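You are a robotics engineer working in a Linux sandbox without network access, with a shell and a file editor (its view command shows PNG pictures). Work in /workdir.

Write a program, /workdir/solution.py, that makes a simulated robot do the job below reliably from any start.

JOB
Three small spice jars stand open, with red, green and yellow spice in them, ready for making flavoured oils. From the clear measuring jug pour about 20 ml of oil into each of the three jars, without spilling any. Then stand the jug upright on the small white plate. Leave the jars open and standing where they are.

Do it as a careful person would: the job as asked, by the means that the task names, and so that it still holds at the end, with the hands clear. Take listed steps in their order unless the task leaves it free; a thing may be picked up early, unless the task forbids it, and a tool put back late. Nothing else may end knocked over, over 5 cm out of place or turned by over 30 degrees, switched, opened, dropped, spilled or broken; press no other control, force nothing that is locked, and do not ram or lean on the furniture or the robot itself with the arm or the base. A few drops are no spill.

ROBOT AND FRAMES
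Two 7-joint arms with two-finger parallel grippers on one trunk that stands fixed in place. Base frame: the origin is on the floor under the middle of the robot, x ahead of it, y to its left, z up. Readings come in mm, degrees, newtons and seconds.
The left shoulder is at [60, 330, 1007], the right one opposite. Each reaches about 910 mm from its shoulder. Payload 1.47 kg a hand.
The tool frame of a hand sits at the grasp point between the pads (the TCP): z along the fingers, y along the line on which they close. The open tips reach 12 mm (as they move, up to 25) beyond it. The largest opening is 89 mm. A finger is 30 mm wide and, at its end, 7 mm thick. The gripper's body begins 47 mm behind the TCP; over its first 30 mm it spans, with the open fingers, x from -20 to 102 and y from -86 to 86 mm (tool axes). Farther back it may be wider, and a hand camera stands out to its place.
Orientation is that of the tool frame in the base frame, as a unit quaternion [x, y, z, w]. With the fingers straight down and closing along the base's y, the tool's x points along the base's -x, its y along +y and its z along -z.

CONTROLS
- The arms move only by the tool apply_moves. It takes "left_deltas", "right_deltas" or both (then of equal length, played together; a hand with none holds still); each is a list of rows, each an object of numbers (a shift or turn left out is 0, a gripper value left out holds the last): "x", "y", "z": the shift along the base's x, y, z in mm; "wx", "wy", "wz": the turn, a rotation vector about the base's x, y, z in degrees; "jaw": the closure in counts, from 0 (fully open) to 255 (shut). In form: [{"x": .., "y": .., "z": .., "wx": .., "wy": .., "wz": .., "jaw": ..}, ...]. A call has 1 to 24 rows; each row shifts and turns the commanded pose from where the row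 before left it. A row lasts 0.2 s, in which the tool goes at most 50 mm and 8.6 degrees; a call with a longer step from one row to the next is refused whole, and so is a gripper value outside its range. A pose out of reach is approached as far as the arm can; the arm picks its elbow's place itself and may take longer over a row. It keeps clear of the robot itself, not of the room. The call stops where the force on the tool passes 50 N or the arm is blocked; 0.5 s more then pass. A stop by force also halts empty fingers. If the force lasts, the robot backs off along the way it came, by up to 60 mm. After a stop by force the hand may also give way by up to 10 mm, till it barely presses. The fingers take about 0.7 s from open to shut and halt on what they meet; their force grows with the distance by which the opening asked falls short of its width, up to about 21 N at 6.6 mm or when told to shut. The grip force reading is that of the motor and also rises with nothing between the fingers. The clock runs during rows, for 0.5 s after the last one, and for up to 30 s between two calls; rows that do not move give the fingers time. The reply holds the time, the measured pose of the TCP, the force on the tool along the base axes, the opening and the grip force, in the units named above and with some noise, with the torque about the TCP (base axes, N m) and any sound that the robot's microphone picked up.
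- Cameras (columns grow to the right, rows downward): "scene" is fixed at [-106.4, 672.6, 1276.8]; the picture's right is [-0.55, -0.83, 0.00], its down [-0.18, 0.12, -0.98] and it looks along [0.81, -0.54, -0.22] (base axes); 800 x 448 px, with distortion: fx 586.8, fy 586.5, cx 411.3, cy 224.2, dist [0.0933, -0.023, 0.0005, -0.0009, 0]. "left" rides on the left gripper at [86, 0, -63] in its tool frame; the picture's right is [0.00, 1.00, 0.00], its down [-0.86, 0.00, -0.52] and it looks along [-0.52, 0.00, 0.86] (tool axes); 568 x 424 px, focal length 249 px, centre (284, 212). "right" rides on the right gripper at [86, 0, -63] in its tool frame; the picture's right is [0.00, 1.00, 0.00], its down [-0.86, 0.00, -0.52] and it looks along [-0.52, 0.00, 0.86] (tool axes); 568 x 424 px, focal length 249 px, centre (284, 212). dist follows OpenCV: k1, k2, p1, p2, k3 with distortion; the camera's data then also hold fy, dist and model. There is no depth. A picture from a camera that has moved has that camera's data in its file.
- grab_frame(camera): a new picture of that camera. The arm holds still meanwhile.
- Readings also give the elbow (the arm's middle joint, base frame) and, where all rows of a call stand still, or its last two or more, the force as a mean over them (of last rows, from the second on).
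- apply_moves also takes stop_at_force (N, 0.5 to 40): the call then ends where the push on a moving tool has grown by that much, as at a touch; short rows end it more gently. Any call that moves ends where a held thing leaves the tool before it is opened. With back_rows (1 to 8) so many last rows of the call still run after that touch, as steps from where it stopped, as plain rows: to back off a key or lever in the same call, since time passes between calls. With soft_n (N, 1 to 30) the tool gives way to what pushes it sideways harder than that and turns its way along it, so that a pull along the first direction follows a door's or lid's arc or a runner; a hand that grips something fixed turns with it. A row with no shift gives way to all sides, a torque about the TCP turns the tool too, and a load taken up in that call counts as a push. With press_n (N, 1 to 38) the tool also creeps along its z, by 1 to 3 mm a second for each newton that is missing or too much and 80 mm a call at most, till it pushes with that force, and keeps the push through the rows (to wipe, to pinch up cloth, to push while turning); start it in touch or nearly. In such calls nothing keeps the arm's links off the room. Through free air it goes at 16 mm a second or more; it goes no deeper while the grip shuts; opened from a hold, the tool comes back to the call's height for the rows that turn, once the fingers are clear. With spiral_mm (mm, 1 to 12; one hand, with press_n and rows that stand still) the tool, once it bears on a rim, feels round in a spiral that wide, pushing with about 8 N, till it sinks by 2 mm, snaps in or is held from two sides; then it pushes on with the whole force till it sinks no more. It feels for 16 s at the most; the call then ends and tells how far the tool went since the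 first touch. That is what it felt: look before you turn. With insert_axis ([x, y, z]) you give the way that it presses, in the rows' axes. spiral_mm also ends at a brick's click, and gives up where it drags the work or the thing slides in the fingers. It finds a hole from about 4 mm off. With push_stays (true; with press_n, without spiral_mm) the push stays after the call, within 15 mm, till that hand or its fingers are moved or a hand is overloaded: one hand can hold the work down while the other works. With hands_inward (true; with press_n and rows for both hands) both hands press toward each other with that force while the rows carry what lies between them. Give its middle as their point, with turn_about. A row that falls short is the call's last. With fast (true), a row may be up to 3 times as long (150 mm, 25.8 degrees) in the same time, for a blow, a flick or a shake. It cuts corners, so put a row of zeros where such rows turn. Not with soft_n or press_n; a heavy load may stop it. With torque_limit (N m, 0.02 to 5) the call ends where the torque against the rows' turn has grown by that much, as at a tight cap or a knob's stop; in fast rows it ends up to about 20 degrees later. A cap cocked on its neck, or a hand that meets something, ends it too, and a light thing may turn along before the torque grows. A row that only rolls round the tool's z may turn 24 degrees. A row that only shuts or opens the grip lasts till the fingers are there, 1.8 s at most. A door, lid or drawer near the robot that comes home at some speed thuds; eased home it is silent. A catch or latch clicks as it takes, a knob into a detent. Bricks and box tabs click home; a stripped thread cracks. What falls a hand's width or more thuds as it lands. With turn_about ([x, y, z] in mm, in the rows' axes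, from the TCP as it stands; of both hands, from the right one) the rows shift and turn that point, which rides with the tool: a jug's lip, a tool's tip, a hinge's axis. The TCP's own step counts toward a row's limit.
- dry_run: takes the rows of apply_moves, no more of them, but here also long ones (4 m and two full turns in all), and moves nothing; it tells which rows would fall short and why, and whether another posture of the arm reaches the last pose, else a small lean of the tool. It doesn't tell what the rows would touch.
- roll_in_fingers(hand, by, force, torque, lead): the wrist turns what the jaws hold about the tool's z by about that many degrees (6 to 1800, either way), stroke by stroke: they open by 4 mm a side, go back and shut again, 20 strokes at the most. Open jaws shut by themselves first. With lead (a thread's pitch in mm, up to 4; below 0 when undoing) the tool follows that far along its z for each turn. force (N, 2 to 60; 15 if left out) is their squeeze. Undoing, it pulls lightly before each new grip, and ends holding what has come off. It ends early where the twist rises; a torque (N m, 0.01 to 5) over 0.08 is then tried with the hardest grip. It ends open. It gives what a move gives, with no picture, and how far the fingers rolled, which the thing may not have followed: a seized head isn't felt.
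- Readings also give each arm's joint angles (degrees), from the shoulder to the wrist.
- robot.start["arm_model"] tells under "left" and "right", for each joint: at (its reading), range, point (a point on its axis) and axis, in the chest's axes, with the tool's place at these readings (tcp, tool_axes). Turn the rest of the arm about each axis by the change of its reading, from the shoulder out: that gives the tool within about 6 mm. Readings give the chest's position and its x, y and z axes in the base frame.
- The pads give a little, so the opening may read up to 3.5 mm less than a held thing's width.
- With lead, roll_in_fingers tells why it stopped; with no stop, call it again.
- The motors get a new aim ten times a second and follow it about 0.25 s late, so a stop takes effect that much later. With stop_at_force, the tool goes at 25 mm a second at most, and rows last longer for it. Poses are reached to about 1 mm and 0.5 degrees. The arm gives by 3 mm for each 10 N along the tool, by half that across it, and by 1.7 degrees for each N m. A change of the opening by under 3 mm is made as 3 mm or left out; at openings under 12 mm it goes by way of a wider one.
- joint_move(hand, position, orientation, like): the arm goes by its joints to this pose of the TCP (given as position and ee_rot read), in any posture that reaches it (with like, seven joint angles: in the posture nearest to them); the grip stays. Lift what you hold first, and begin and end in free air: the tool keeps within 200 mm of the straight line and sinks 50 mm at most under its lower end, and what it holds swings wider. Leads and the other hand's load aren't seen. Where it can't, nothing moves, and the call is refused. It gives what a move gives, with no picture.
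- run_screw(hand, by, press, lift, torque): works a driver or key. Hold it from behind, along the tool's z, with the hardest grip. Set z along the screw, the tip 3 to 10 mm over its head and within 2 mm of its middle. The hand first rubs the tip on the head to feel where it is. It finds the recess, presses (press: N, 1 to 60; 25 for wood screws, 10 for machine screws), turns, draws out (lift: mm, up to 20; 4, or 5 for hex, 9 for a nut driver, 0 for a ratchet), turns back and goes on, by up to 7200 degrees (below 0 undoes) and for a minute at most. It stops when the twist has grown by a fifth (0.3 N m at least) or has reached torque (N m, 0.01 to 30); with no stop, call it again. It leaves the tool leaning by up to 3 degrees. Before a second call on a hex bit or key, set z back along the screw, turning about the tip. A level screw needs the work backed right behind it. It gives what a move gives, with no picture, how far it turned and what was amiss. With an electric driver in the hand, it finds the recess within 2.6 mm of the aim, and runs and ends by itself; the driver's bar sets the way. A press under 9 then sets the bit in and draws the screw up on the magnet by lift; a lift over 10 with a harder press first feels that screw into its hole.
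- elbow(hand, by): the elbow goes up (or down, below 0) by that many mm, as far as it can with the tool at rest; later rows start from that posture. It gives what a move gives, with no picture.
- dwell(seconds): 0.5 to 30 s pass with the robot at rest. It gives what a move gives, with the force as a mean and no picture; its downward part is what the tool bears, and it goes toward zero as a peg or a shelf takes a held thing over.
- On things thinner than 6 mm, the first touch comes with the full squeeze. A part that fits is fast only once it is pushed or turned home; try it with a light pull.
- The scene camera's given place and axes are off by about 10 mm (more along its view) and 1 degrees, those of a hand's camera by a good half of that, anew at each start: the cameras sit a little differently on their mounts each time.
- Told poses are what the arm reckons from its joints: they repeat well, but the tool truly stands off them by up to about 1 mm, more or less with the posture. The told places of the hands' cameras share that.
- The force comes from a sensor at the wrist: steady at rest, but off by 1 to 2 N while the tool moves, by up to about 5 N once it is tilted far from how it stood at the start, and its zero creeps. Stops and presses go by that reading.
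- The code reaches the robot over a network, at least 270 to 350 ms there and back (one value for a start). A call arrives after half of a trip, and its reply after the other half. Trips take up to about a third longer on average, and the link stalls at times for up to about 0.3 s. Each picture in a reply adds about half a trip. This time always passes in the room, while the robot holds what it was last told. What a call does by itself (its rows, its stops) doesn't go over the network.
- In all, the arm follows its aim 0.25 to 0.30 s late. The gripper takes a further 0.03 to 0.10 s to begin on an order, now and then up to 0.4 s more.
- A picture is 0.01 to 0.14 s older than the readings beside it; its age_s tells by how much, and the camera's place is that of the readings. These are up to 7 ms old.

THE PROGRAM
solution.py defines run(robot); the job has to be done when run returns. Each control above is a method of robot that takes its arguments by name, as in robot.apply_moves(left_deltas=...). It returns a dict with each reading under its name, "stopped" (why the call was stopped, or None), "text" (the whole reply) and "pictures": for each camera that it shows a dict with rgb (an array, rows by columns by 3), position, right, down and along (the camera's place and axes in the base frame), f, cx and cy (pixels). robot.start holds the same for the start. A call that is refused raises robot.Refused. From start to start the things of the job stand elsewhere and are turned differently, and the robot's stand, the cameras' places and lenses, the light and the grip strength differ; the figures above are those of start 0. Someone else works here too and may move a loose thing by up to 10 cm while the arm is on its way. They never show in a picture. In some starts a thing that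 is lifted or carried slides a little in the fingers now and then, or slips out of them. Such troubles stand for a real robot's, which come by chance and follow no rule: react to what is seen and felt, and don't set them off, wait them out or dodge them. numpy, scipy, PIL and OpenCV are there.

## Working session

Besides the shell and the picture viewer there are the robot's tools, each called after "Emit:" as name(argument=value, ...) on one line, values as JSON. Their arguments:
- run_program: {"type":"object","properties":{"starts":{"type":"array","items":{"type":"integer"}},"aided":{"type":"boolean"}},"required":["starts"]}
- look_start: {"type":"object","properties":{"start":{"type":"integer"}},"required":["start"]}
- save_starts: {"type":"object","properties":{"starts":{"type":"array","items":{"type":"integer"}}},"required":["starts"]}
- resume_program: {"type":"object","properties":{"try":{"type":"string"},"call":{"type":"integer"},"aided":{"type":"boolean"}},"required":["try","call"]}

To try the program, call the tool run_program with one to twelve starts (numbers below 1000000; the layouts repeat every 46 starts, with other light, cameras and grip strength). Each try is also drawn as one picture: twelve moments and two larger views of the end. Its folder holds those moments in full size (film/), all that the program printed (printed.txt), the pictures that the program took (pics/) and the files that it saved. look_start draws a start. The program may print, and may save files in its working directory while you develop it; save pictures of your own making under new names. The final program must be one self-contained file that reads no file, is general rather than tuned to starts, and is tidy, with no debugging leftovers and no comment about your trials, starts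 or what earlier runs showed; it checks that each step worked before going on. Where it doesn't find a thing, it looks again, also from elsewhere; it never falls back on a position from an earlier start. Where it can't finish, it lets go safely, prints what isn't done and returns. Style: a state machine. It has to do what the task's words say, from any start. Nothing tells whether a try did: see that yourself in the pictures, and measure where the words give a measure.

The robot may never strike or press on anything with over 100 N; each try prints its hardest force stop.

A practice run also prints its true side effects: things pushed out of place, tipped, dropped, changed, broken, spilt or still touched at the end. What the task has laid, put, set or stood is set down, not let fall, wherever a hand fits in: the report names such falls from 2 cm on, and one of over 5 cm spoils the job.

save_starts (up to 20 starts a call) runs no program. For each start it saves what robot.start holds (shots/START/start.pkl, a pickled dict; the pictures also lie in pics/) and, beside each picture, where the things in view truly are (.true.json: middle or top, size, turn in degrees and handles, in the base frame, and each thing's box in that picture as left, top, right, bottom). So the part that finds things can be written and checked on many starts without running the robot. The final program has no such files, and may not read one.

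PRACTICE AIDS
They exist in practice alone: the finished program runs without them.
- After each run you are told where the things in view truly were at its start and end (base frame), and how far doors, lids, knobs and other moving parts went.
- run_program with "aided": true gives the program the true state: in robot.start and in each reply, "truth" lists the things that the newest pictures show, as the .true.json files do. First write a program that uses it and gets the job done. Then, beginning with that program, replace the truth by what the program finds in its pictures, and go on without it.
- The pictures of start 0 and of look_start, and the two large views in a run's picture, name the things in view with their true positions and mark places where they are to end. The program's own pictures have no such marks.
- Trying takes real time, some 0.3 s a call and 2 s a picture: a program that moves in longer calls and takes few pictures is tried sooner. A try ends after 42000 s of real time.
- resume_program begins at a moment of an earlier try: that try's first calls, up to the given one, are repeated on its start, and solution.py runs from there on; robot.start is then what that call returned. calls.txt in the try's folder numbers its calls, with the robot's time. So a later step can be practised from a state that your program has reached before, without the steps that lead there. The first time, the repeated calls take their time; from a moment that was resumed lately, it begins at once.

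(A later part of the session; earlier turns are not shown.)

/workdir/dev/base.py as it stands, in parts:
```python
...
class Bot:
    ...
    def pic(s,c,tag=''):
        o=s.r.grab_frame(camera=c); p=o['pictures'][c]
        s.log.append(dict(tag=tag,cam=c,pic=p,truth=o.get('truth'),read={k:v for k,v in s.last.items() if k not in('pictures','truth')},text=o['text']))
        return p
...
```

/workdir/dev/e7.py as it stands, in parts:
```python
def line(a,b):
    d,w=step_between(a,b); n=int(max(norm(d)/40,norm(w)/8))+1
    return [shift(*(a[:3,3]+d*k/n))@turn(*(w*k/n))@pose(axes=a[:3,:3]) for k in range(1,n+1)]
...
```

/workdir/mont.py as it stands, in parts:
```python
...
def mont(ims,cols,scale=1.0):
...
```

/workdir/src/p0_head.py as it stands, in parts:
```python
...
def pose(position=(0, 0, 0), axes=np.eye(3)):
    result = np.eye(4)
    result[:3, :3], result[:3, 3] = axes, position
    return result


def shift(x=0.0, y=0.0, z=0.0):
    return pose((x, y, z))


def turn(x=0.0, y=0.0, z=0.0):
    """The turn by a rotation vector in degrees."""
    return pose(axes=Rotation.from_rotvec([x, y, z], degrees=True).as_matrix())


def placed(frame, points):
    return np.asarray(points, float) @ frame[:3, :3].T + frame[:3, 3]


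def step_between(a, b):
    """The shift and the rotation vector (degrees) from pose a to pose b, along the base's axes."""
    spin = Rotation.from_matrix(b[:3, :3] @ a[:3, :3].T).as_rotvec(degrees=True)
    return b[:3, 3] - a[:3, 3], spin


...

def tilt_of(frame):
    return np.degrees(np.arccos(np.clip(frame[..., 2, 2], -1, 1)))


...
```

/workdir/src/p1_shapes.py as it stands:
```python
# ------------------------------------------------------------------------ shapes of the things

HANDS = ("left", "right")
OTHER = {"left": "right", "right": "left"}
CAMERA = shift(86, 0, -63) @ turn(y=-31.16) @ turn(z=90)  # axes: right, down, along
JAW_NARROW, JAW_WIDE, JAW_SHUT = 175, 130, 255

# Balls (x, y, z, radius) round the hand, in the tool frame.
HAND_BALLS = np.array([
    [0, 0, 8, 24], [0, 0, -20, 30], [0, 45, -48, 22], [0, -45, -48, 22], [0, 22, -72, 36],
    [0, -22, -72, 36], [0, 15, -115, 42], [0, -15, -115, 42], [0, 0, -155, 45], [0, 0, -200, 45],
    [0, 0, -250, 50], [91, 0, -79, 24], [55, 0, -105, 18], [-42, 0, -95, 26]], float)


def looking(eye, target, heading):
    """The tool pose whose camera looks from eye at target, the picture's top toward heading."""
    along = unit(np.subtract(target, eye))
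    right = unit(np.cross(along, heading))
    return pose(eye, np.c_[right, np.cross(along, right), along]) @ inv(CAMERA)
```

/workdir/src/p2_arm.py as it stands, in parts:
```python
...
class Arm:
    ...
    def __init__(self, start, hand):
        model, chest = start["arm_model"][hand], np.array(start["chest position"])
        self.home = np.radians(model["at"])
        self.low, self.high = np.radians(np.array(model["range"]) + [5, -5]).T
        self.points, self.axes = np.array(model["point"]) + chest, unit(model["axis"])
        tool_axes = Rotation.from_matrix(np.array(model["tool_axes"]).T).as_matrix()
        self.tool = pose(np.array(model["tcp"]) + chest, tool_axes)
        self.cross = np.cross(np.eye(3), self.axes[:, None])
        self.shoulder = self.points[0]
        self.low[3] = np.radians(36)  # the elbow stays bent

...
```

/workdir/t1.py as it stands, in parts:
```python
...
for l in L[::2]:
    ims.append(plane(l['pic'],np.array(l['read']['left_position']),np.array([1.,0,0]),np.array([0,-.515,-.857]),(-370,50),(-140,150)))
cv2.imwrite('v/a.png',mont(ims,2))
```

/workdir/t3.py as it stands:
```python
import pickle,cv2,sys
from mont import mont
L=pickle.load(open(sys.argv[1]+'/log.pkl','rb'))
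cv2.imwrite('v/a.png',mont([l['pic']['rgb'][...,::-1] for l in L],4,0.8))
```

Emit:
run_program(starts=[1,5,8,11,13,16,23,28,31,32,44,45], aided=true)

```text
start 1: the program ran to its end; ended at 51 s after 28 calls; force stops 0; side effects: none; picture: runs/019_start1/film.png
truly, at the start (base frame, mm): measuring jug middle [433.0, 241.0, 982.0], turned -35.0 degrees; spice jar middle [596.0, -99.0, 960.0], turned -119.0 degrees; spice jar middle [378.0, 61.0, 960.0], turned 137.0 degrees; spice jar middle [670.0, -216.0, 960.0], turned 143.0 degrees; side plate middle [850.0, 288.0, 920.0], turned -164.0 degrees; lid middle [420.0, -400.0, 919.0], turned -90.0 degrees; lid middle [420.0, -460.0, 919.0], turned -90.0 degrees; lid middle [480.0, -430.0, 919.0], turned -90.0 degrees
truly, at the end (base frame, mm): measuring jug middle [433.0, 241.0, 982.0], turned -35.0 degrees; spice jar middle [596.0, -99.0, 960.0], turned -119.0 degrees; spice jar middle [378.0, 61.0, 960.0], turned 137.0 degrees; spice jar middle [670.0, -216.0, 960.0], turned 143.0 degrees; side plate middle [850.0, 288.0, 920.0], turned -164.0 degrees; lid middle [420.0, -400.0, 919.0], turned -90.0 degrees; lid middle [420.0, -460.0, 919.0], turned -90.0 degrees; lid middle [480.0, -430.0, 919.0], turned -90.0 degrees
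no way right s [ 679.11650586 -400.30286026 1237.44916608]
no way left s [ 679.11650586  400.30286026 1237.44916608]

start 5: the program ran to its end; ended at 49 s after 28 calls; force stops 0; side effects: none; picture: runs/019_start5/film.png
truly, at the start (base frame, mm): measuring jug middle [584.0, 393.0, 982.0], turned 2.0 degrees; spice jar middle [391.0, 318.0, 960.0], turned -108.0 degrees; spice jar middle [756.0, 94.0, 960.0], turned -24.0 degrees; spice jar middle [632.0, 90.0, 960.0], turned 175.0 degrees; side plate middle [816.0, 386.0, 920.0], turned 107.0 degrees
truly, at the end (base frame, mm): measuring jug middle [584.0, 393.0, 982.0], turned 2.0 degrees; spice jar middle [391.0, 318.0, 960.0], turned -108.0 degrees; spice jar middle [756.0, 94.0, 960.0], turned -24.0 degrees; spice jar middle [632.0, 90.0, 960.0], turned 175.0 degrees; side plate middle [816.0, 386.0, 920.0], turned 107.0 degrees; lid middle [420.0, -410.0, 919.0], turned -90.0 degrees; lid middle [420.0, -350.0, 919.0], turned -90.0 degrees; lid middle [480.0, -380.0, 919.0], turned -90.0 degrees; bag of flour middle [850.0, 149.0, 1004.0], turned -84.0 degrees
truly, parts that move: clean steel grinder jar hub turns from 0 (shut) to 360 (open) degrees: 0 at the start, 0 to 0 on the way, 0 at the end
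no way right s [ 679.11650586 -400.30286026 1237.44916608]
no way left s [ 679.11650586  400.30286026 1237.44916608]

start 8: the program ran to its end; ended at 52 s after 27 calls; force stops 0; side effects: none; picture: runs/019_start8/film.png
truly, at the start (base frame, mm): measuring jug middle [385.0, 21.0, 982.0], turned -89.0 degrees; spice jar middle [413.0, -168.0, 960.0], turned -84.0 degrees; spice jar middle [597.0, 49.0, 960.0], turned -43.0 degrees; spice jar middle [367.0, -312.0, 960.0], turned -175.0 degrees; side plate middle [695.0, 253.0, 920.0], turned -143.0 degrees
truly, at the end (base frame, mm): measuring jug middle [385.0, 21.0, 982.0], turned -89.0 degrees; spice jar middle [413.0, -168.0, 960.0], turned -84.0 degrees; spice jar middle [597.0, 49.0, 960.0], turned -43.0 degrees; spice jar middle [367.0, -312.0, 960.0], turned -175.0 degrees; side plate middle [695.0, 253.0, 920.0], turned -143.0 degrees; lid middle [420.0, -400.0, 919.0], turned -90.0 degrees; lid middle [420.0, -460.0, 919.0], turned -90.0 degrees; lid middle [480.0, -430.0, 919.0], turned -90.0 degrees; clean steel grinder jar middle [626.0, -451.0, 969.0], turned -110.0 degrees; clean steel grinder jar hub middle [634.0, -430.0, 932.0], turned to 0.0 degrees (shut 0.0, open 360.0)
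truly, parts that move: clean steel grinder jar hub turns from 0 (shut) to 360 (open) degrees: 0 at the start, 0 to 0 on the way, 0 at the end
no way right s [ 679.11650586 -400.30286026 1237.44916608]
no way left s [ 679.11650586  400.30286026 1237.44916608]
no way left j [ 273.914718     70.33568858 1156.14848773]

start 11: the program ran to its end; ended at 54 s after 29 calls; force stops 0; side effects: none; picture: runs/019_start11/film.png
truly, at the start (base frame, mm): measuring jug middle [525.0, 346.0, 982.0], turned -141.0 degrees; spice jar middle [470.0, 196.0, 960.0], turned 47.0 degrees; spice jar middle [449.0, 120.0, 960.0], turned -126.0 degrees; spice jar middle [690.0, -122.0, 960.0], turned -97.0 degrees; side plate middle [795.0, 335.0, 920.0], turned 96.0 degrees
truly, at the end (base frame, mm): measuring jug middle [525.0, 346.0, 982.0], turned -141.0 degrees; spice jar middle [470.0, 196.0, 960.0], turned 47.0 degrees; spice jar middle [449.0, 120.0, 960.0], turned -126.0 degrees; spice jar middle [690.0, -122.0, 960.0], turned -97.0 degrees; side plate middle [795.0, 335.0, 920.0], turned 96.0 degrees; lid middle [470.0, -410.0, 919.0], turned -90.0 degrees; lid middle [470.0, -350.0, 919.0], turned -90.0 degrees; lid middle [530.0, -380.0, 919.0], turned -90.0 degrees
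truly, parts that move: clean steel grinder jar hub turns from 0 (shut) to 360 (open) degrees: 0 at the start, 0 to 0 on the way, 0 at the end
no way right s [ 679.11650586 -400.30286026 1237.44916608]
no way left s [ 679.11650586  400.30286026 1237.44916608]

start 13: the program ran to its end; ended at 50 s after 26 calls; force stops 0; side effects: none; picture: runs/019_start13/film.png
truly, at the start (base frame, mm): measuring jug middle [635.0, 77.0, 982.0], turned 115.0 degrees; spice jar middle [687.0, -68.0, 960.0], turned 22.0 degrees; spice jar middle [791.0, -49.0, 960.0], turned -157.0 degrees; spice jar middle [512.0, -213.0, 960.0], turned -170.0 degrees; side plate middle [874.0, 322.0, 920.0], turned -152.0 degrees; lid middle [520.0, -400.0, 919.0], turned -90.0 degrees
truly, at the end (base frame, mm): measuring jug middle [635.0, 77.0, 982.0], turned 115.0 degrees; spice jar middle [687.0, -68.0, 960.0], turned 22.0 degrees; spice jar middle [791.0, -49.0, 960.0], turned -157.0 degrees; spice jar middle [512.0, -213.0, 960.0], turned -170.0 degrees; side plate middle [874.0, 322.0, 920.0], turned -152.0 degrees; lid middle [520.0, -400.0, 919.0], turned -90.0 degrees; lid middle [520.0, -460.0, 919.0], turned -90.0 degrees; lid middle [580.0, -430.0, 919.0], turned -90.0 degrees; lid middle [960.0, -59.0, 1177.0], turned -100.0 degrees; bag of flour middle [950.0, 81.0, 1004.0], turned -84.0 degrees; sunflower oil bottle middle [960.0, -59.0, 1046.0], turned -100.0 degrees
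no way right s [ 679.11650586 -400.30286026 1237.44916608]
no way left s [ 679.11650586  400.30286026 1237.44916608]
no way left j [ 615.40306801  104.52043739 1184.63981377]

start 16: the program ran to its end; ended at 52 s after 27 calls; force stops 0; side effects: none; picture: runs/019_start16/film.png
truly, at the start (base frame, mm): measuring jug middle [417.0, 262.0, 982.0], turned -87.0 degrees; spice jar middle [375.0, 129.0, 960.0], turned 134.0 degrees; spice jar middle [463.0, 12.0, 960.0], turned 109.0 degrees; spice jar middle [385.0, -230.0, 960.0], turned -108.0 degrees; side plate middle [757.0, 317.0, 920.0], turned -172.0 degrees; lid middle [420.0, -350.0, 919.0], turned -90.0 degrees; lid middle [420.0, -410.0, 919.0], turned -90.0 degrees; lid middle [480.0, -380.0, 919.0], turned -90.0 degrees; clean steel grinder jar middle [622.0, -401.0, 969.0], turned -110.0 degrees
truly, at the end (base frame, mm): measuring jug middle [417.0, 262.0, 982.0], turned -87.0 degrees; spice jar middle [375.0, 129.0, 960.0], turned 134.0 degrees; spice jar middle [463.0, 12.0, 960.0], turned 109.0 degrees; spice jar middle [385.0, -230.0, 960.0], turned -108.0 degrees; side plate middle [757.0, 317.0, 920.0], turned -172.0 degrees; lid middle [420.0, -410.0, 919.0], turned -90.0 degrees; lid middle [420.0, -350.0, 919.0], turned -90.0 degrees; lid middle [480.0, -380.0, 919.0], turned -90.0 degrees; clean steel grinder jar middle [622.0, -401.0, 969.0], turned -110.0 degrees; clean steel grinder jar hub middle [630.0, -380.0, 932.0], turned to 0.0 degrees (shut 0.0, open 360.0)
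truly, parts that move: clean steel grinder jar hub turns from 0 (shut) to 360 (open) degrees: 0 at the start, 0 to 0 on the way, 0 at the end
no way right s [ 679.11650586 -400.30286026 1237.44916608]
no way left s [ 679.11650586  400.30286026 1237.44916608]

start 23: the program ran to its end; ended at 49 s after 27 calls; force stops 0; side effects: none; picture: runs/019_start23/film.png
truly, at the start (base frame, mm): measuring jug middle [454.0, 323.0, 982.0], turned -169.0 degrees; spice jar middle [500.0, -17.0, 960.0], turned -133.0 degrees; spice jar middle [445.0, -268.0, 960.0], turned -8.0 degrees; spice jar middle [522.0, -264.0, 960.0], turned -129.0 degrees; side plate middle [769.0, 248.0, 920.0], turned 65.0 degrees; lid middle [470.0, -400.0, 919.0], turned -90.0 degrees; lid middle [470.0, -460.0, 919.0], turned -90.0 degrees; lid middle [530.0, -430.0, 919.0], turned -90.0 degrees; clean steel grinder jar middle [647.0, -451.0, 969.0], turned -110.0 degrees
truly, at the end (base frame, mm): measuring jug middle [454.0, 323.0, 982.0], turned -169.0 degrees; spice jar middle [500.0, -17.0, 960.0], turned -133.0 degrees; spice jar middle [445.0, -268.0, 960.0], turned -8.0 degrees; spice jar middle [522.0, -264.0, 960.0], turned -129.0 degrees; side plate middle [769.0, 248.0, 920.0], turned 65.0 degrees; lid middle [470.0, -400.0, 919.0], turned -90.0 degrees; lid middle [470.0, -460.0, 919.0], turned -90.0 degrees; lid middle [530.0, -430.0, 919.0], turned -90.0 degrees; clean steel grinder jar middle [647.0, -451.0, 969.0], turned -110.0 degrees; clean steel grinder jar hub middle [655.0, -430.0, 932.0], turned to 0.0 degrees (shut 0.0, open 360.0)
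truly, parts that move: clean steel grinder jar hub turns from 0 (shut) to 360 (open) degrees: 0 at the start, 0 to 0 on the way, 0 at the end
no way right s [ 679.11650586 -400.30286026 1237.44916608]
no way left s [ 679.11650586  400.30286026 1237.44916608]

start 28: the program ran to its end; ended at 52 s after 29 calls; force stops 0; side effects: none; picture: runs/019_start28/film.png
truly, at the start (base frame, mm): measuring jug middle [520.0, 136.0, 982.0], turned -47.0 degrees; spice jar middle [839.0, -100.0, 960.0], turned -153.0 degrees; spice jar middle [515.0, -91.0, 960.0], turned 143.0 degrees; spice jar middle [597.0, -359.0, 960.0], turned -39.0 degrees; side plate middle [908.0, 209.0, 920.0], turned -107.0 degrees; lid middle [520.0, -400.0, 919.0], turned -90.0 degrees; lid middle [520.0, -460.0, 919.0], turned -90.0 degrees; lid middle [580.0, -430.0, 919.0], turned -90.0 degrees
truly, at the end (base frame, mm): measuring jug middle [520.0, 136.0, 982.0], turned -47.0 degrees; spice jar middle [839.0, -100.0, 960.0], turned -153.0 degrees; spice jar middle [515.0, -91.0, 960.0], turned 143.0 degrees; spice jar middle [597.0, -359.0, 960.0], turned -39.0 degrees; side plate middle [908.0, 209.0, 920.0], turned -107.0 degrees; lid middle [520.0, -400.0, 919.0], turned -90.0 degrees; lid middle [520.0, -460.0, 919.0], turned -90.0 degrees; lid middle [580.0, -430.0, 919.0], turned -90.0 degrees
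no way right s [ 679.11650586 -400.30286026 1237.44916608]
no way left s [ 679.11650586  400.30286026 1237.44916608]

start 31: the program ran to its end; ended at 53 s after 29 calls; force stops 0; side effects: none; picture: runs/019_start31/film.png
truly, at the start (base frame, mm): measuring jug middle [525.0, 2.0, 982.0], turned -6.0 degrees; spice jar middle [449.0, -187.0, 960.0], turned 52.0 degrees; spice jar middle [659.0, -229.0, 960.0], turned 173.0 degrees; spice jar middle [761.0, -319.0, 960.0], turned 35.0 degrees; side plate middle [893.0, 79.0, 920.0], turned 9.0 degrees; lid middle [470.0, -450.0, 919.0], turned -90.0 degrees
truly, at the end (base frame, mm): measuring jug middle [525.0, 2.0, 982.0], turned -6.0 degrees; spice jar middle [449.0, -187.0, 960.0], turned 52.0 degrees; spice jar middle [659.0, -229.0, 960.0], turned 173.0 degrees; spice jar middle [761.0, -319.0, 960.0], turned 35.0 degrees; side plate middle [893.0, 79.0, 920.0], turned 9.0 degrees; lid middle [470.0, -450.0, 919.0], turned -90.0 degrees; lid middle [470.0, -510.0, 919.0], turned -90.0 degrees; lid middle [530.0, -480.0, 919.0], turned -90.0 degrees
no way right s [ 679.11650586 -400.30286026 1237.44916608]
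no way left s [ 679.11650586  400.30286026 1237.44916608]

start 32: the program ran to its end; ended at 49 s after 26 calls; force stops 0; side effects: none; picture: runs/019_start32/film.png
truly, at the start (base frame, mm): measuring jug middle [487.0, 254.0, 982.0], turned 74.0 degrees; spice jar middle [688.0, 300.0, 960.0], turned -98.0 degrees; spice jar middle [817.0, -40.0, 960.0], turned 163.0 degrees; spice jar middle [714.0, -52.0, 960.0], turned -53.0 degrees; side plate middle [947.0, 244.0, 920.0], turned 126.0 degrees; lid middle [520.0, -400.0, 919.0], turned -90.0 degrees; lid middle [520.0, -460.0, 919.0], turned -90.0 degrees; lid middle [580.0, -430.0, 919.0], turned -90.0 degrees
truly, at the end (base frame, mm): measuring jug middle [487.0, 254.0, 982.0], turned 74.0 degrees; spice jar middle [688.0, 300.0, 960.0], turned -98.0 degrees; spice jar middle [817.0, -40.0, 960.0], turned 163.0 degrees; spice jar middle [714.0, -52.0, 960.0], turned -53.0 degrees; side plate middle [947.0, 244.0, 920.0], turned 126.0 degrees; lid middle [520.0, -400.0, 919.0], turned -90.0 degrees; lid middle [520.0, -460.0, 919.0], turned -90.0 degrees; lid middle [580.0, -430.0, 919.0], turned -90.0 degrees
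no way right s [ 679.11650586 -400.30286026 1237.44916608]
no way left s [ 679.11650586  400.30286026 1237.44916608]

start 44: the program ran to its end; ended at 51 s after 27 calls; force stops 0; side effects: none; picture: runs/019_start44/film.png
truly, at the start (base frame, mm): measuring jug middle [556.0, 416.0, 982.0], turned 88.0 degrees; spice jar middle [411.0, 275.0, 960.0], turned -89.0 degrees; spice jar middle [433.0, 72.0, 960.0], turned 29.0 degrees; spice jar middle [587.0, -124.0, 960.0], turned -134.0 degrees; side plate middle [768.0, 353.0, 920.0], turned -90.0 degrees
truly, at the end (base frame, mm): measuring jug middle [556.0, 416.0, 982.0], turned 88.0 degrees; spice jar middle [411.0, 275.0, 960.0], turned -89.0 degrees; spice jar middle [433.0, 72.0, 960.0], turned 29.0 degrees; spice jar middle [587.0, -124.0, 960.0], turned -134.0 degrees; side plate middle [768.0, 353.0, 920.0], turned -90.0 degrees; lid middle [470.0, -410.0, 919.0], turned -90.0 degrees; lid middle [470.0, -350.0, 919.0], turned -90.0 degrees; lid middle [530.0, -380.0, 919.0], turned -90.0 degrees
truly, parts that move: clean steel grinder jar hub turns from 0 (shut) to 360 (open) degrees: 0 at the start, 0 to 0 on the way, 0 at the end
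no way right s [ 679.11650586 -400.30286026 1237.44916608]
no way left s [ 679.11650586  400.30286026 1237.44916608]

start 45: the program ran to its end; ended at 58 s after 31 calls; force stops 0; side effects: none; picture: runs/019_start45/film.png
truly, at the start (base frame, mm): measuring jug middle [351.0, 117.0, 982.0], turned 10.0 degrees; spice jar middle [517.0, -144.0, 960.0], turned 45.0 degrees; spice jar middle [621.0, -162.0, 960.0], turned 166.0 degrees; spice jar middle [387.0, -342.0, 960.0], turned 14.0 degrees; side plate middle [797.0, 85.0, 920.0], turned 11.0 degrees
truly, at the end (base frame, mm): measuring jug middle [351.0, 117.0, 982.0], turned 10.0 degrees; spice jar middle [517.0, -144.0, 960.0], turned 45.0 degrees; spice jar middle [621.0, -162.0, 960.0], turned 166.0 degrees; spice jar middle [387.0, -342.0, 960.0], turned 14.0 degrees; side plate middle [797.0, 85.0, 920.0], turned 11.0 degrees; lid middle [370.0, -600.0, 919.0], turned -90.0 degrees; lid middle [430.0, -630.0, 919.0], turned -90.0 degrees; lid middle [370.0, -660.0, 919.0], turned -90.0 degrees; clean steel grinder jar middle [662.0, -546.0, 969.0], turned -110.0 degrees
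truly, parts that move: tap spout turns from 0 (shut) to 60 (open) degrees: 0 at the start, 0 to 0 on the way, 0 at the end; tap lever turns from 0 (shut) to 40 (open) degrees: 0 at the start, 0 to 0 on the way, 0 at the end
no way right s [ 679.11650586 -400.30286026 1237.44916608]
no way left s [ 679.11650586  400.30286026 1237.44916608]
```

```bash
cd /workdir; python t3.py runs/019_start45; python - <<'E'
import pickle,glob,json
L=pickle.load(open('runs/019_start45/log.pkl','rb'))
d={}
for l in L:
    for t in l['truth']: d[t['name']]=t
for k,t in d.items():
    if 'tap' in k or 'sink' in k: print(t)
print(d.keys())
E
```

```text
{'name': 'tap spout', 'centre': [750.0, 499.0, 1182.0], 'handles': [[638.0, 499.0, 1146.0]], 'moves': 'turns', 'axis': [0.0, 0.0, 1.0], 'pivot': [828.0, 499.0, 1002.0], 'now': 0.0, 'shut_open': [0.0, 60.0]}
dict_keys(['measuring jug', 'spice jar', 'side plate', 'lid', 'clean steel grinder jar', 'tap spout', 'bag of flour', 'sunflower oil bottle'])
```

View /workdir/v/a.png

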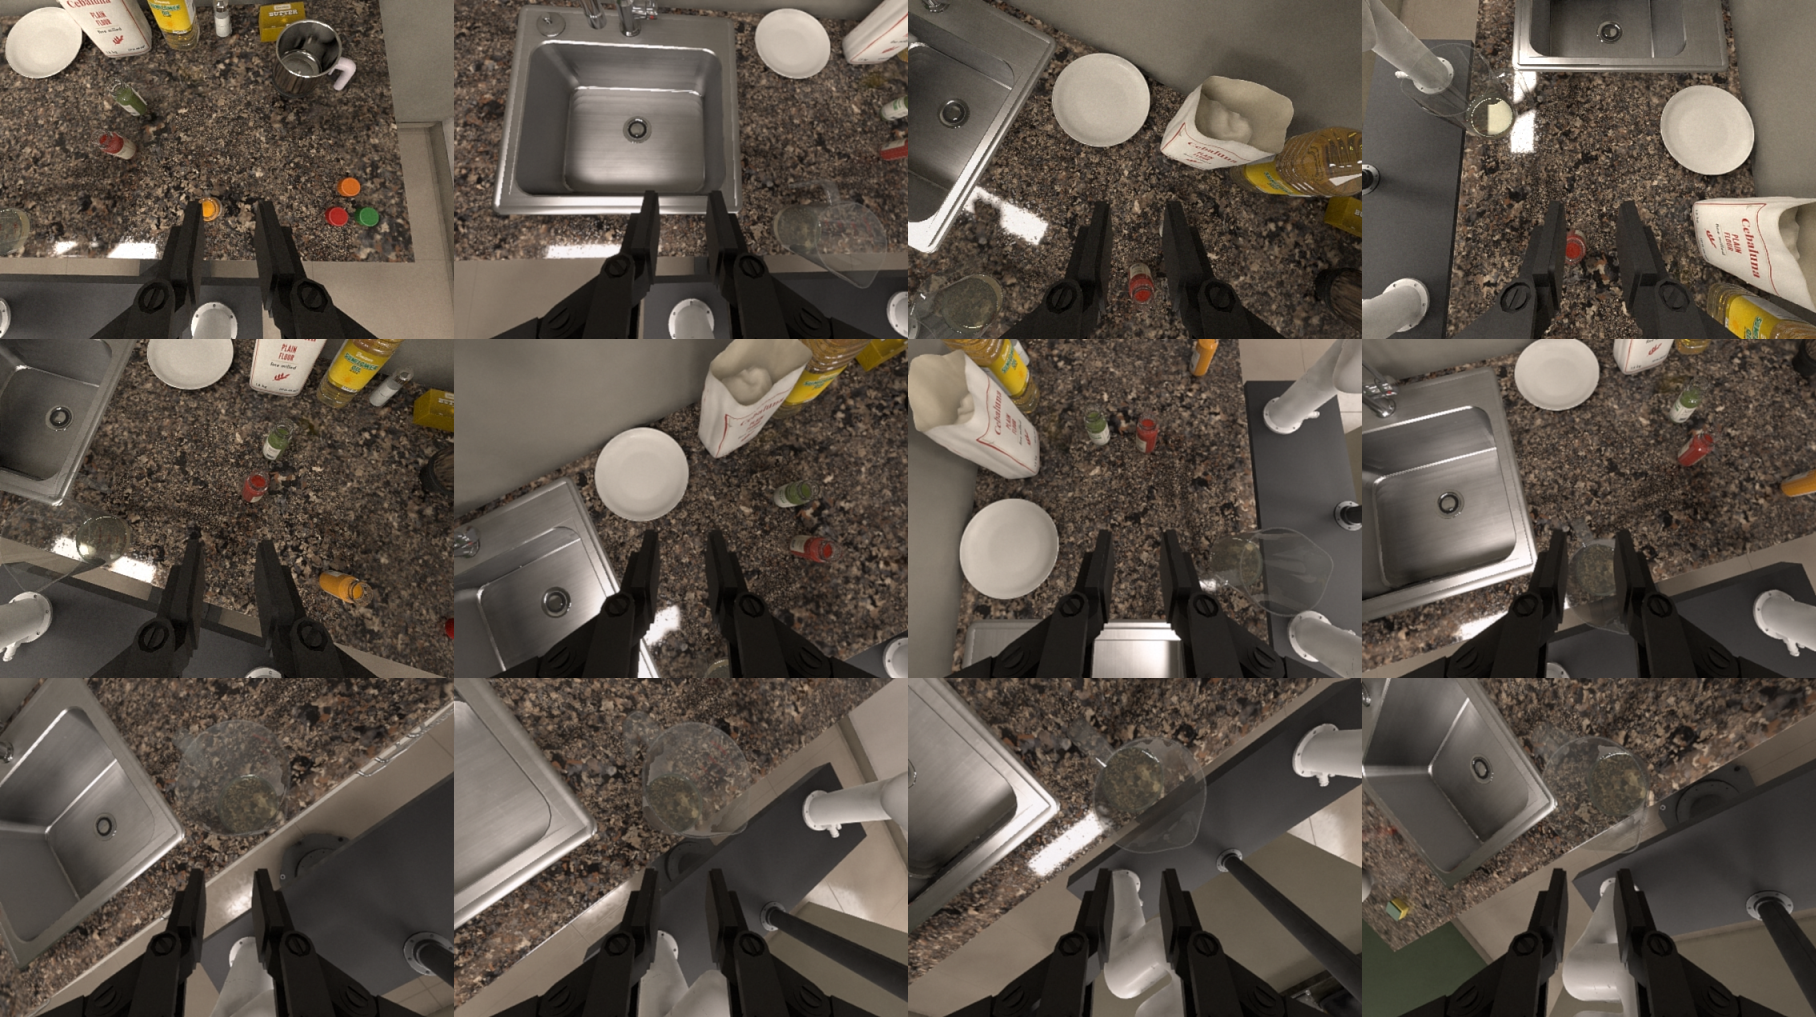

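```bash
cd /workdir
cat > t5.py <<'E'
import pickle,glob,cv2,numpy as np
from mont import mont
A=[l['pic']['rgb'] for d in sorted(glob.glob('runs/019_*'))[:6] for l in pickle.load(open(d+'/log.pkl','rb'))]
B=[pickle.load(open('shots/%d/start.pkl'%k,'rb'))['pictures'][h]['rgb'] for k in range(14) for h in('left','right')]
a=np.percentile(np.array(A),75,axis=0).astype(np.uint8); b=np.percentile(np.array(B),75,axis=0).astype(np.uint8)
o=[]
for i in (a,b):
    i=cv2.resize(np.clip(i[...,::-1]*1.8,0,255).astype(np.uint8),None,fx=1.6,fy=1.6)
    for x in range(0,568,50): cv2.line(i,(int(x*1.6),0),(int(x*1.6),700),(0,0,255)); cv2.putText(i,str(x),(int(x*1.6),12),0,.4,(0,255,255))
    for x in range(0,424,50): cv2.line(i,(0,int(x*1.6)),(1000,int(x*1.6)),(0,0,255)); cv2.putText(i,str(x),(0,int(x*1.6)),0,.4,(0,255,255))
    o.append(i)
cv2.imwrite('v/a.png',mont(o,2))
for k in list(range(0,28))+[45]:
    s=pickle.load(open('shots/%d/start.pkl'%k,'rb')); print(k,s['left_position'],s['left_ee_rot'],s['right_position'],s['right_ee_rot'],round(s['pictures']['left']['f'],1),s['pictures']['left']['rgb'].shape,[x for x in s['pictures']['left'] if x not in('rgb','position','right','down','along','f','cx','cy')]) if k%3==0 else 0
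E
python t5.py
```

```text
0 [347.6, 180.6, 1270.6] [0.0, 1.0, 0.0, 0.0] [327.4, -330.9, 1270.0] [-0.001, 1.0, 0.0, -0.001] 248.9 (424, 568, 3) ['age_s']
3 [301.7, 249.6, 1287.7] [0.001, 1.0, 0.0, 0.0] [327.2, -329.7, 1288.0] [0.0, 1.0, 0.0, 0.0] 248.9 (424, 568, 3) ['age_s']
6 [353.9, 166.6, 1220.8] [0.001, 1.0, 0.0, 0.0] [377.9, -105.4, 1221.1] [0.001, 1.0, 0.0, -0.001] 248.9 (424, 568, 3) ['age_s']
9 [324.4, 219.2, 1266.9] [0.0, 1.0, 0.0, 0.0] [317.9, -41.1, 1272.4] [0.001, 1.0, 0.001, 0.0] 248.9 (424, 568, 3) ['age_s']
12 [298.2, 117.3, 1276.2] [0.0, 1.0, 0.0, 0.0] [327.2, -329.1, 1229.7] [0.0, 1.0, -0.001, 0.001] 248.9 (424, 568, 3) ['age_s']
15 [354.9, 165.4, 1221.0] [0.0, 1.0, 0.0, 0.0] [326.7, -330.2, 1220.8] [0.0, 1.0, -0.001, -0.001] 248.9 (424, 568, 3) ['age_s']
18 [262.6, 182.9, 1315.2] [0.0, 1.0, -0.001, 0.001] [320.0, -26.0, 1254.4] [0.001, 1.0, 0.0, 0.0] 248.9 (424, 568, 3) ['age_s']
21 [281.0, 153.9, 1283.2] [0.0, 1.0, 0.0, 0.0] [327.0, -329.9, 1283.3] [0.0, 1.0, 0.0, 0.0] 248.9 (424, 568, 3) ['age_s']
24 [318.2, 228.1, 1221.1] [0.0, 1.0, 0.0, 0.001] [384.6, -73.9, 1221.2] [0.0, 1.0, 0.0, 0.0] 248.9 (424, 568, 3) ['age_s']
27 [277.2, 161.1, 1320.6] [0.0, 1.0, -0.001, 0.0] [385.0, -74.4, 1221.2] [0.001, 1.0, 0.0, 0.0] 248.9 (424, 568, 3) ['age_s']
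45 [388.0, 55.5, 1220.4] [0.0, 1.0, 0.0, -0.001] [267.0, -177.0, 1302.7] [0.0, 1.0, 0.0, 0.0] 248.9 (424, 568, 3) ['age_s']
```

View /workdir/v/a.png

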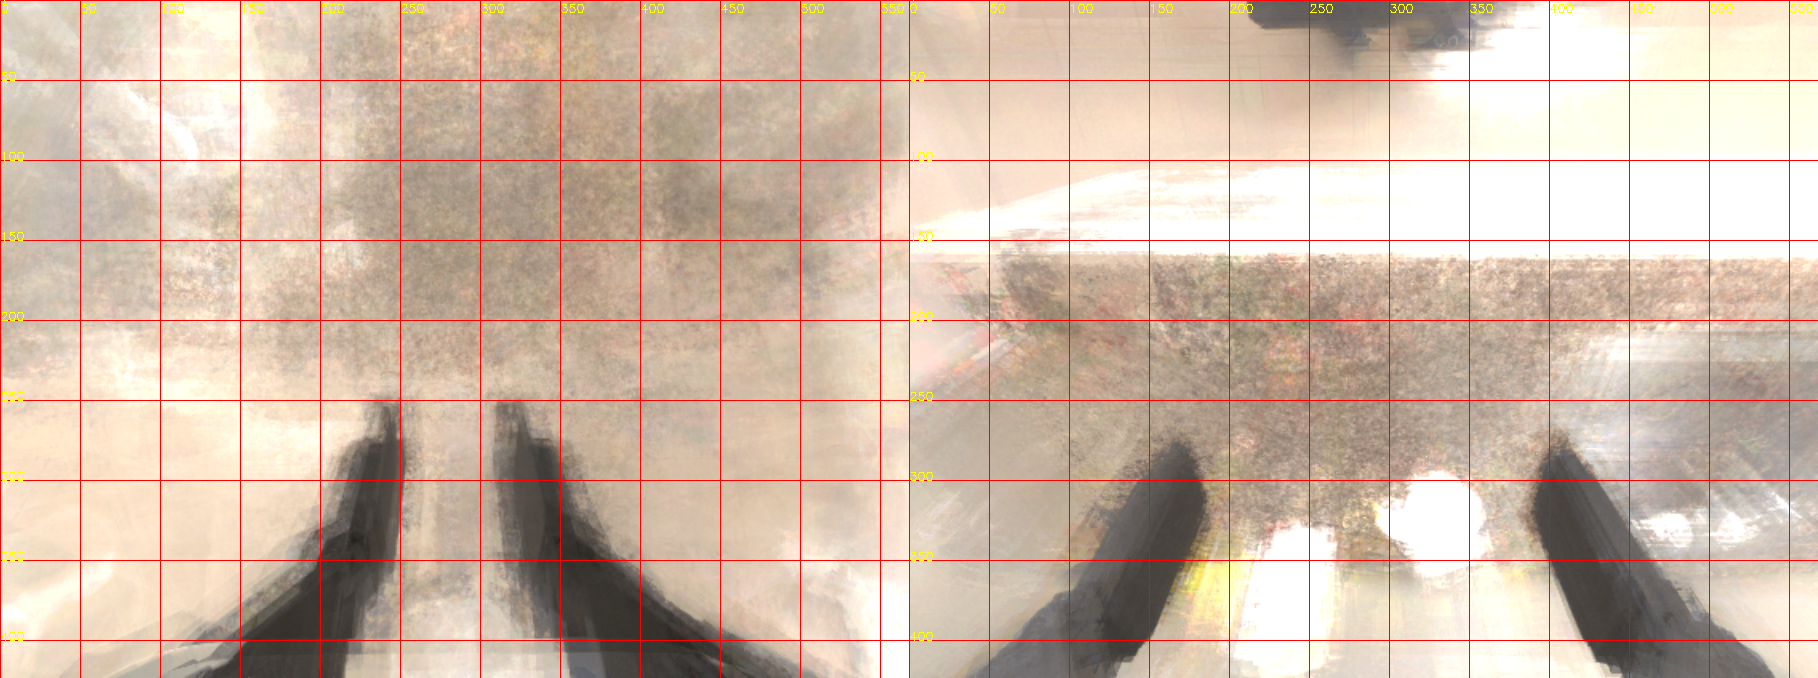

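```bash
cd /workdir; sed -i '/dijkstra/d' src/p0_head.py
python - <<'E'
s=open('src/p0_head.py').read()
s=s.replace('''def tilt_of(frame):''','''def box(xs, ys, zs):
    return np.array([[x, y, z] for x in xs for y in ys for z in zs], float)


def tilt_of(frame):''')
open('src/p0_head.py','w').write(s)
E
cat > src/p3_views.py <<'E'

# ---------------------------------------------------------------------------------- pictures

def blur(image, sigma):
    return cv2.GaussianBlur(np.asarray(image, np.float32), (0, 0), sigma)


def sample(image, pixels):
    """The image's values at pixels (..., 2), and zero outside it."""
    where = np.asarray(pixels, np.float32)
    values = cv2.remap(np.asarray(image, np.float32), where.reshape(-1, where.shape[-2], 2), None,
                       cv2.INTER_LINEAR)
    return values.reshape(where.shape[:-1] + image.shape[2:])


def grain(gray, fine, coarse):
    """The pattern of a picture, whatever its local brightness and contrast."""
    detail = blur(gray, fine) - blur(gray, coarse)
    return detail / np.sqrt(blur(detail ** 2, coarse) + 2.0)


class Grid:
    """Square cells over the counter; rows run along x and columns along y."""

    def __init__(self, low, high, size):
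        self.low, self.size = np.array(low, float), size
        axes = [np.arange(a, b, size) for a, b in zip(low, high)]
        self.places = np.stack(np.meshgrid(*axes, indexing="ij"), -1).astype(np.float32)

    def at(self, z):
        return np.dstack([self.places, np.full(self.places.shape[:2], z, np.float32)])

    def pixels(self, places):
        return ((np.asarray(places)[..., :2] - self.low) / self.size)[..., ::-1]


class View:
    """A picture of a hand's camera. The mounts, shared by all views, correct its told pose."""

    def __init__(self, picture, hand, opening, mounts):
        axes = np.c_[picture["right"], picture["down"], picture["along"]]
        self.told = pose(picture["position"], Rotation.from_matrix(axes).as_matrix())
        self.hand, self.opening, self.mounts = hand, opening, mounts
        self.rgb = np.asarray(picture["rgb"], np.uint8)
        self.gray = cv2.cvtColor(self.rgb, cv2.COLOR_RGB2GRAY).astype(np.float32)
        self.focal, self.centre = picture["f"], np.array([picture["cx"], picture["cy"]]) - 0.5

    @property
    def frame(self):
        return self.told @ self.mounts[self.hand]

    def project(self, points):
        frame = self.frame
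        local = (points - frame[:3, 3]) @ frame[:3, :3]
        pixels = self.centre + self.focal * local[..., :2] / np.maximum(local[..., 2:], 1)
        return np.clip(pixels, -9999, 9999)

    def on_level(self, pixels, z):
        frame = self.frame
        rays = np.c_[(pixels - self.centre) / self.focal, np.ones(len(pixels))] @ frame[:3, :3].T
        return frame[:3, 3] + rays * (z - frame[2, 3]) / rays[:, 2:]

    def cover(self, parts):
        """The pixels that convex parts, given by their corners, cover."""
        mask = np.zeros(self.gray.shape, np.uint8)
        for part in parts:
            cv2.fillConvexPoly(mask, cv2.convexHull(self.project(part).round().astype(np.int32)), 1)
        return mask > 0

    def clear(self, hidden_by=()):
        """1 where neither the hand's own fingers nor the given parts are in the way."""
        tool, inner = self.told @ inv(CAMERA), self.opening / 2 - 2
        finger = np.r_[box((-18, 18), (inner, inner + 16), (-14, 31 - inner / 3))]
        link = np.r_[box((-20, 20), (inner, inner + 20), [-8]),
                     box((-20, 20), (8, inner / 2 + 66), [-50])]
        parts = [placed(tool, part * [1, side, 1]) for part in (finger, link) for side in (1, -1)]
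        parts.append(placed(tool, box((-22, 24), (-40, 40), [-44])))
        return np.float32(~self.cover(parts + list(hidden_by)))


def landmarks(view, level):
    """Distinct specks of the counter: their pixels, and how they look from above."""
    grid = Grid(*WORK_AREA, 1.5)
    pixels = view.project(grid.at(level))
    seen = cv2.erode(np.uint8(sample(view.clear(), pixels) > 0.99), np.ones((9, 9)))
    keys, looks = cv2.SIFT_create(1200).detectAndCompute(np.uint8(sample(view.gray, pixels)), seen)
    places = grid.low + grid.size * np.array([key.pt[::-1] for key in keys]).reshape(-1, 2)
    return places, view.project(np.c_[places, np.full(len(places), level)]), looks


def calibrate(views, level):
    """Set the cameras' mounts so that all views agree on the counter, and give its height.

    Gives None where the views have too little in common.
    """
    marks, pairs, mounts = [landmarks(view, level) for view in views], [], views[0].mounts
    for i, j in zip(*np.triu_indices(len(views), 1)):
        (places_a, pixels_a, looks_a), (places_b, pixels_b, looks_b) = marks[i], marks[j]
        if min(len(places_a), len(places_b)) < 10:
            continue
        found = np.array([(best.queryIdx, best.trainIdx)
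                          for best, second in cv2.BFMatcher().knnMatch(looks_a, looks_b, k=2)
                          if best.distance < 0.72 * second.distance
                          and norm(places_a[best.queryIdx] - places_b[best.trainIdx]) < 70])
        if len(found) >= 10:
            a, b = found[::1 + len(found) // 80].T
            pairs.append((views[i], pixels_a[a], views[j], pixels_b[b]))
    if len(pairs) < len(views):
        return None

    def misfit(x):
        for hand, offset in zip(HANDS, x[:12].reshape(2, 6)):
            mounts[hand] = shift(*offset[:3]) @ turn(*offset[3:] / 8)
        gaps = [(a.on_level(pixels_a, x[12]) - b.on_level(pixels_b, x[12]))[:, :2].ravel()
                for a, pixels_a, b, pixels_b in pairs]
        return np.concatenate(gaps + [x[:12] / 10])

    rough = least_squares(misfit, np.r_[np.zeros(12), level], loss="soft_l1", ftol=1e-4).x
    fine = least_squares(misfit, rough, loss="cauchy", ftol=1e-5).x
    return fine[12] if np.median(np.abs(misfit(fine))) < 1.5 else None

E
cat >> src/p1_shapes.py <<'E'

WORK_AREA = (200, -700), (1120, 680)  # what the arms can reach, as corners in x and y
USUAL_COUNTER_HEIGHT = 900.0

E
cat > dev/lab.py <<'E'
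import pickle,glob,time,sys,os,re
sys.path.insert(0,'/workdir')
from mont import mont,plot
exec(compile(''.join(open(f).read() for f in sorted(glob.glob('/workdir/src/p*.py'))),'sol','exec'))
def load(d,recal=False):
    n=int(d.split('start')[1]); L=pickle.load(open(d+'/log.pkl','rb')); s=pickle.load(open('shots/%d/start.pkl'%n,'rb'))
    mounts={h:np.eye(4) for h in HANDS}
    S=[View(s['pictures'][h],h,88.8,mounts) for h in HANDS]; J=[]
    for l in L: (S if l['tag']=='s' else J).append(View(l['pic'],l['cam'],l['read'][l['cam']+'_grip_width'],mounts))
    T={}
    for l in L:
        for t in l['truth']: T[(t['name'],tuple(t['centre']))]=t
    if recal or not os.path.exists(d+'/cal.pkl'):
        z=calibrate(S,900.); pickle.dump((z,dict(mounts)),open(d+'/cal.pkl','wb'))
    z,m=pickle.load(open(d+'/cal.pkl','rb')); mounts.update(m)
    return S,J,z,list(T.values())
DIRS=sorted(glob.glob('runs/019_*'),key=lambda d:int(d.split('start')[1]))
E
cat > t6.py <<'E'
exec(open('dev/lab.py').read())
for d in DIRS:
    t=time.time(); S,J,z,T=load(d,True); m=S[0].mounts
    print(d,round(z,2),[np.r_[step_between(np.eye(4),m[h])].round(1) for h in HANDS],round(time.time()-t,1))
E
python t6.py
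```

```text
runs/019_start1 909.33 [array([-4.3,  0. , -1.4, -0.1,  0.1,  0.4]), array([ 2.2,  3. , -2.6, -0.1, -0. ,  0.4])] 1.8
runs/019_start5 910.64 [array([-0.4, -3.4,  4.9,  0.6,  0.1, -0.4]), array([-0.5, -2.5,  1.1, -0.2, -0.4, -0.1])] 1.8
runs/019_start8 910.23 [array([-4.7, -0.7, -4.6, -0.1, -0.1,  0.1]), array([ -1.2,  -0.8, -17.6,  -0.1,   0. ,   0.1])] 1.8
runs/019_start11 909.66 [array([ 0.4,  0.1, -3.3,  0.2,  0.5,  0.5]), array([-3.6, -3.7,  2.2, -0.3, -0. ,  0.1])] 1.9
runs/019_start13 909.53 [array([-3.6,  2.1,  1. ,  0.2,  0.6, -0.5]), array([ 3.9, -1.5,  6. , -0.7, -0. ,  0.6])] 1.9
runs/019_start16 910.41 [array([  2.1,  -0.7, -14.5,  -0.1,   1. ,  -0.3]), array([-5.1, -1.1,  4.7, -0.1,  0.3, -0. ])] 1.7
runs/019_start23 910.11 [array([-10.1,   3.1,   2.6,   0.5,  -0.4,   0.1]), array([ 0.4, -0.6,  1.4, -0. , -0.1,  0.1])] 1.6
runs/019_start28 908.51 [array([ 4.4, -0.4,  1. ,  0.6, -0.1,  0. ]), array([  0. ,  -1.3, -10.8,   0.6,   0.4,   0.1])] 1.7
runs/019_start31 908.31 [array([-2.9,  2.8,  3.2, -0.2,  0. , -0.1]), array([  1.4,   4.7, -10.2,  -0.2,   0.4,  -0.2])] 1.8
runs/019_start32 910.71 [array([-1.8,  3.3, 10.5,  0.2, -0.6,  0.7]), array([ 5.4, -2. , -7.5,  0.5, -0.7,  0. ])] 1.9
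runs/019_start44 909.91 [array([  1.5,   3.1, -10. ,  -0.3,   0.5,   0.2]), array([ 5.6,  1.9, -3.3, -0.3, -0.5,  0.2])] 1.7
runs/019_start45 908.9 [array([-1.9,  4.8, -0.4, -0.1,  0.3, -0.3]), array([-2.9,  1. , 11. ,  0. ,  0.8, -0.2])] 1.7
```

```bash
cd /workdir
cat > t7.py <<'E'
exec(open('dev/lab.py').read())
out=[]
for d in [DIRS[k] for k in (0,4,9,11)]:
    S,J,z,T=load(d); t=time.time()
    grid=Grid(*WORK_AREA,2.0); P=grid.at(z); px=[v.project(P) for v in S]
    ok=np.array([sample(v.clear(),p)>.99 for v,p in zip(S,px)])
    G=[grain(sample(v.gray,p),1.0,3.0)*o for v,p,o in zip(S,px,ok)]
    best=np.zeros(ok.shape,np.float32)
    for i,j in zip(*np.triu_indices(len(S),1)):
        a=cv2.blur(G[i]*G[j],(11,11)); best[i]=np.maximum(best[i],a); best[j]=np.maximum(best[j],a)
    bare=np.array([cv2.morphologyEx(np.uint8(b>.5),cv2.MORPH_OPEN,np.ones((17,17))) for b in best])>0
    print(time.time()-t)
    R=np.array([sample(v.rgb,p) for v,p in zip(S,px)]); R[~ok]=np.nan
    R.sort(0); n=ok.sum(0); med=np.nan_to_num(np.take_along_axis(R,np.repeat((np.maximum(n-1,0)//2)[None,...,None],3,3),0)[0])
    out+=[med[::-1,::-1,::-1].astype(np.uint8),np.uint8(np.clip(best[6],0,1)*255)[::-1,::-1],np.uint8(np.where(bare.any(0),60+bare.sum(0)*19,0))[::-1,::-1]]
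cv2.imwrite('v/a.png',mont(out,3,0.8))
E
python t7.py
```

```text
0.2003180980682373
0.19655156135559082
0.18110871315002441
0.1837167739868164
```

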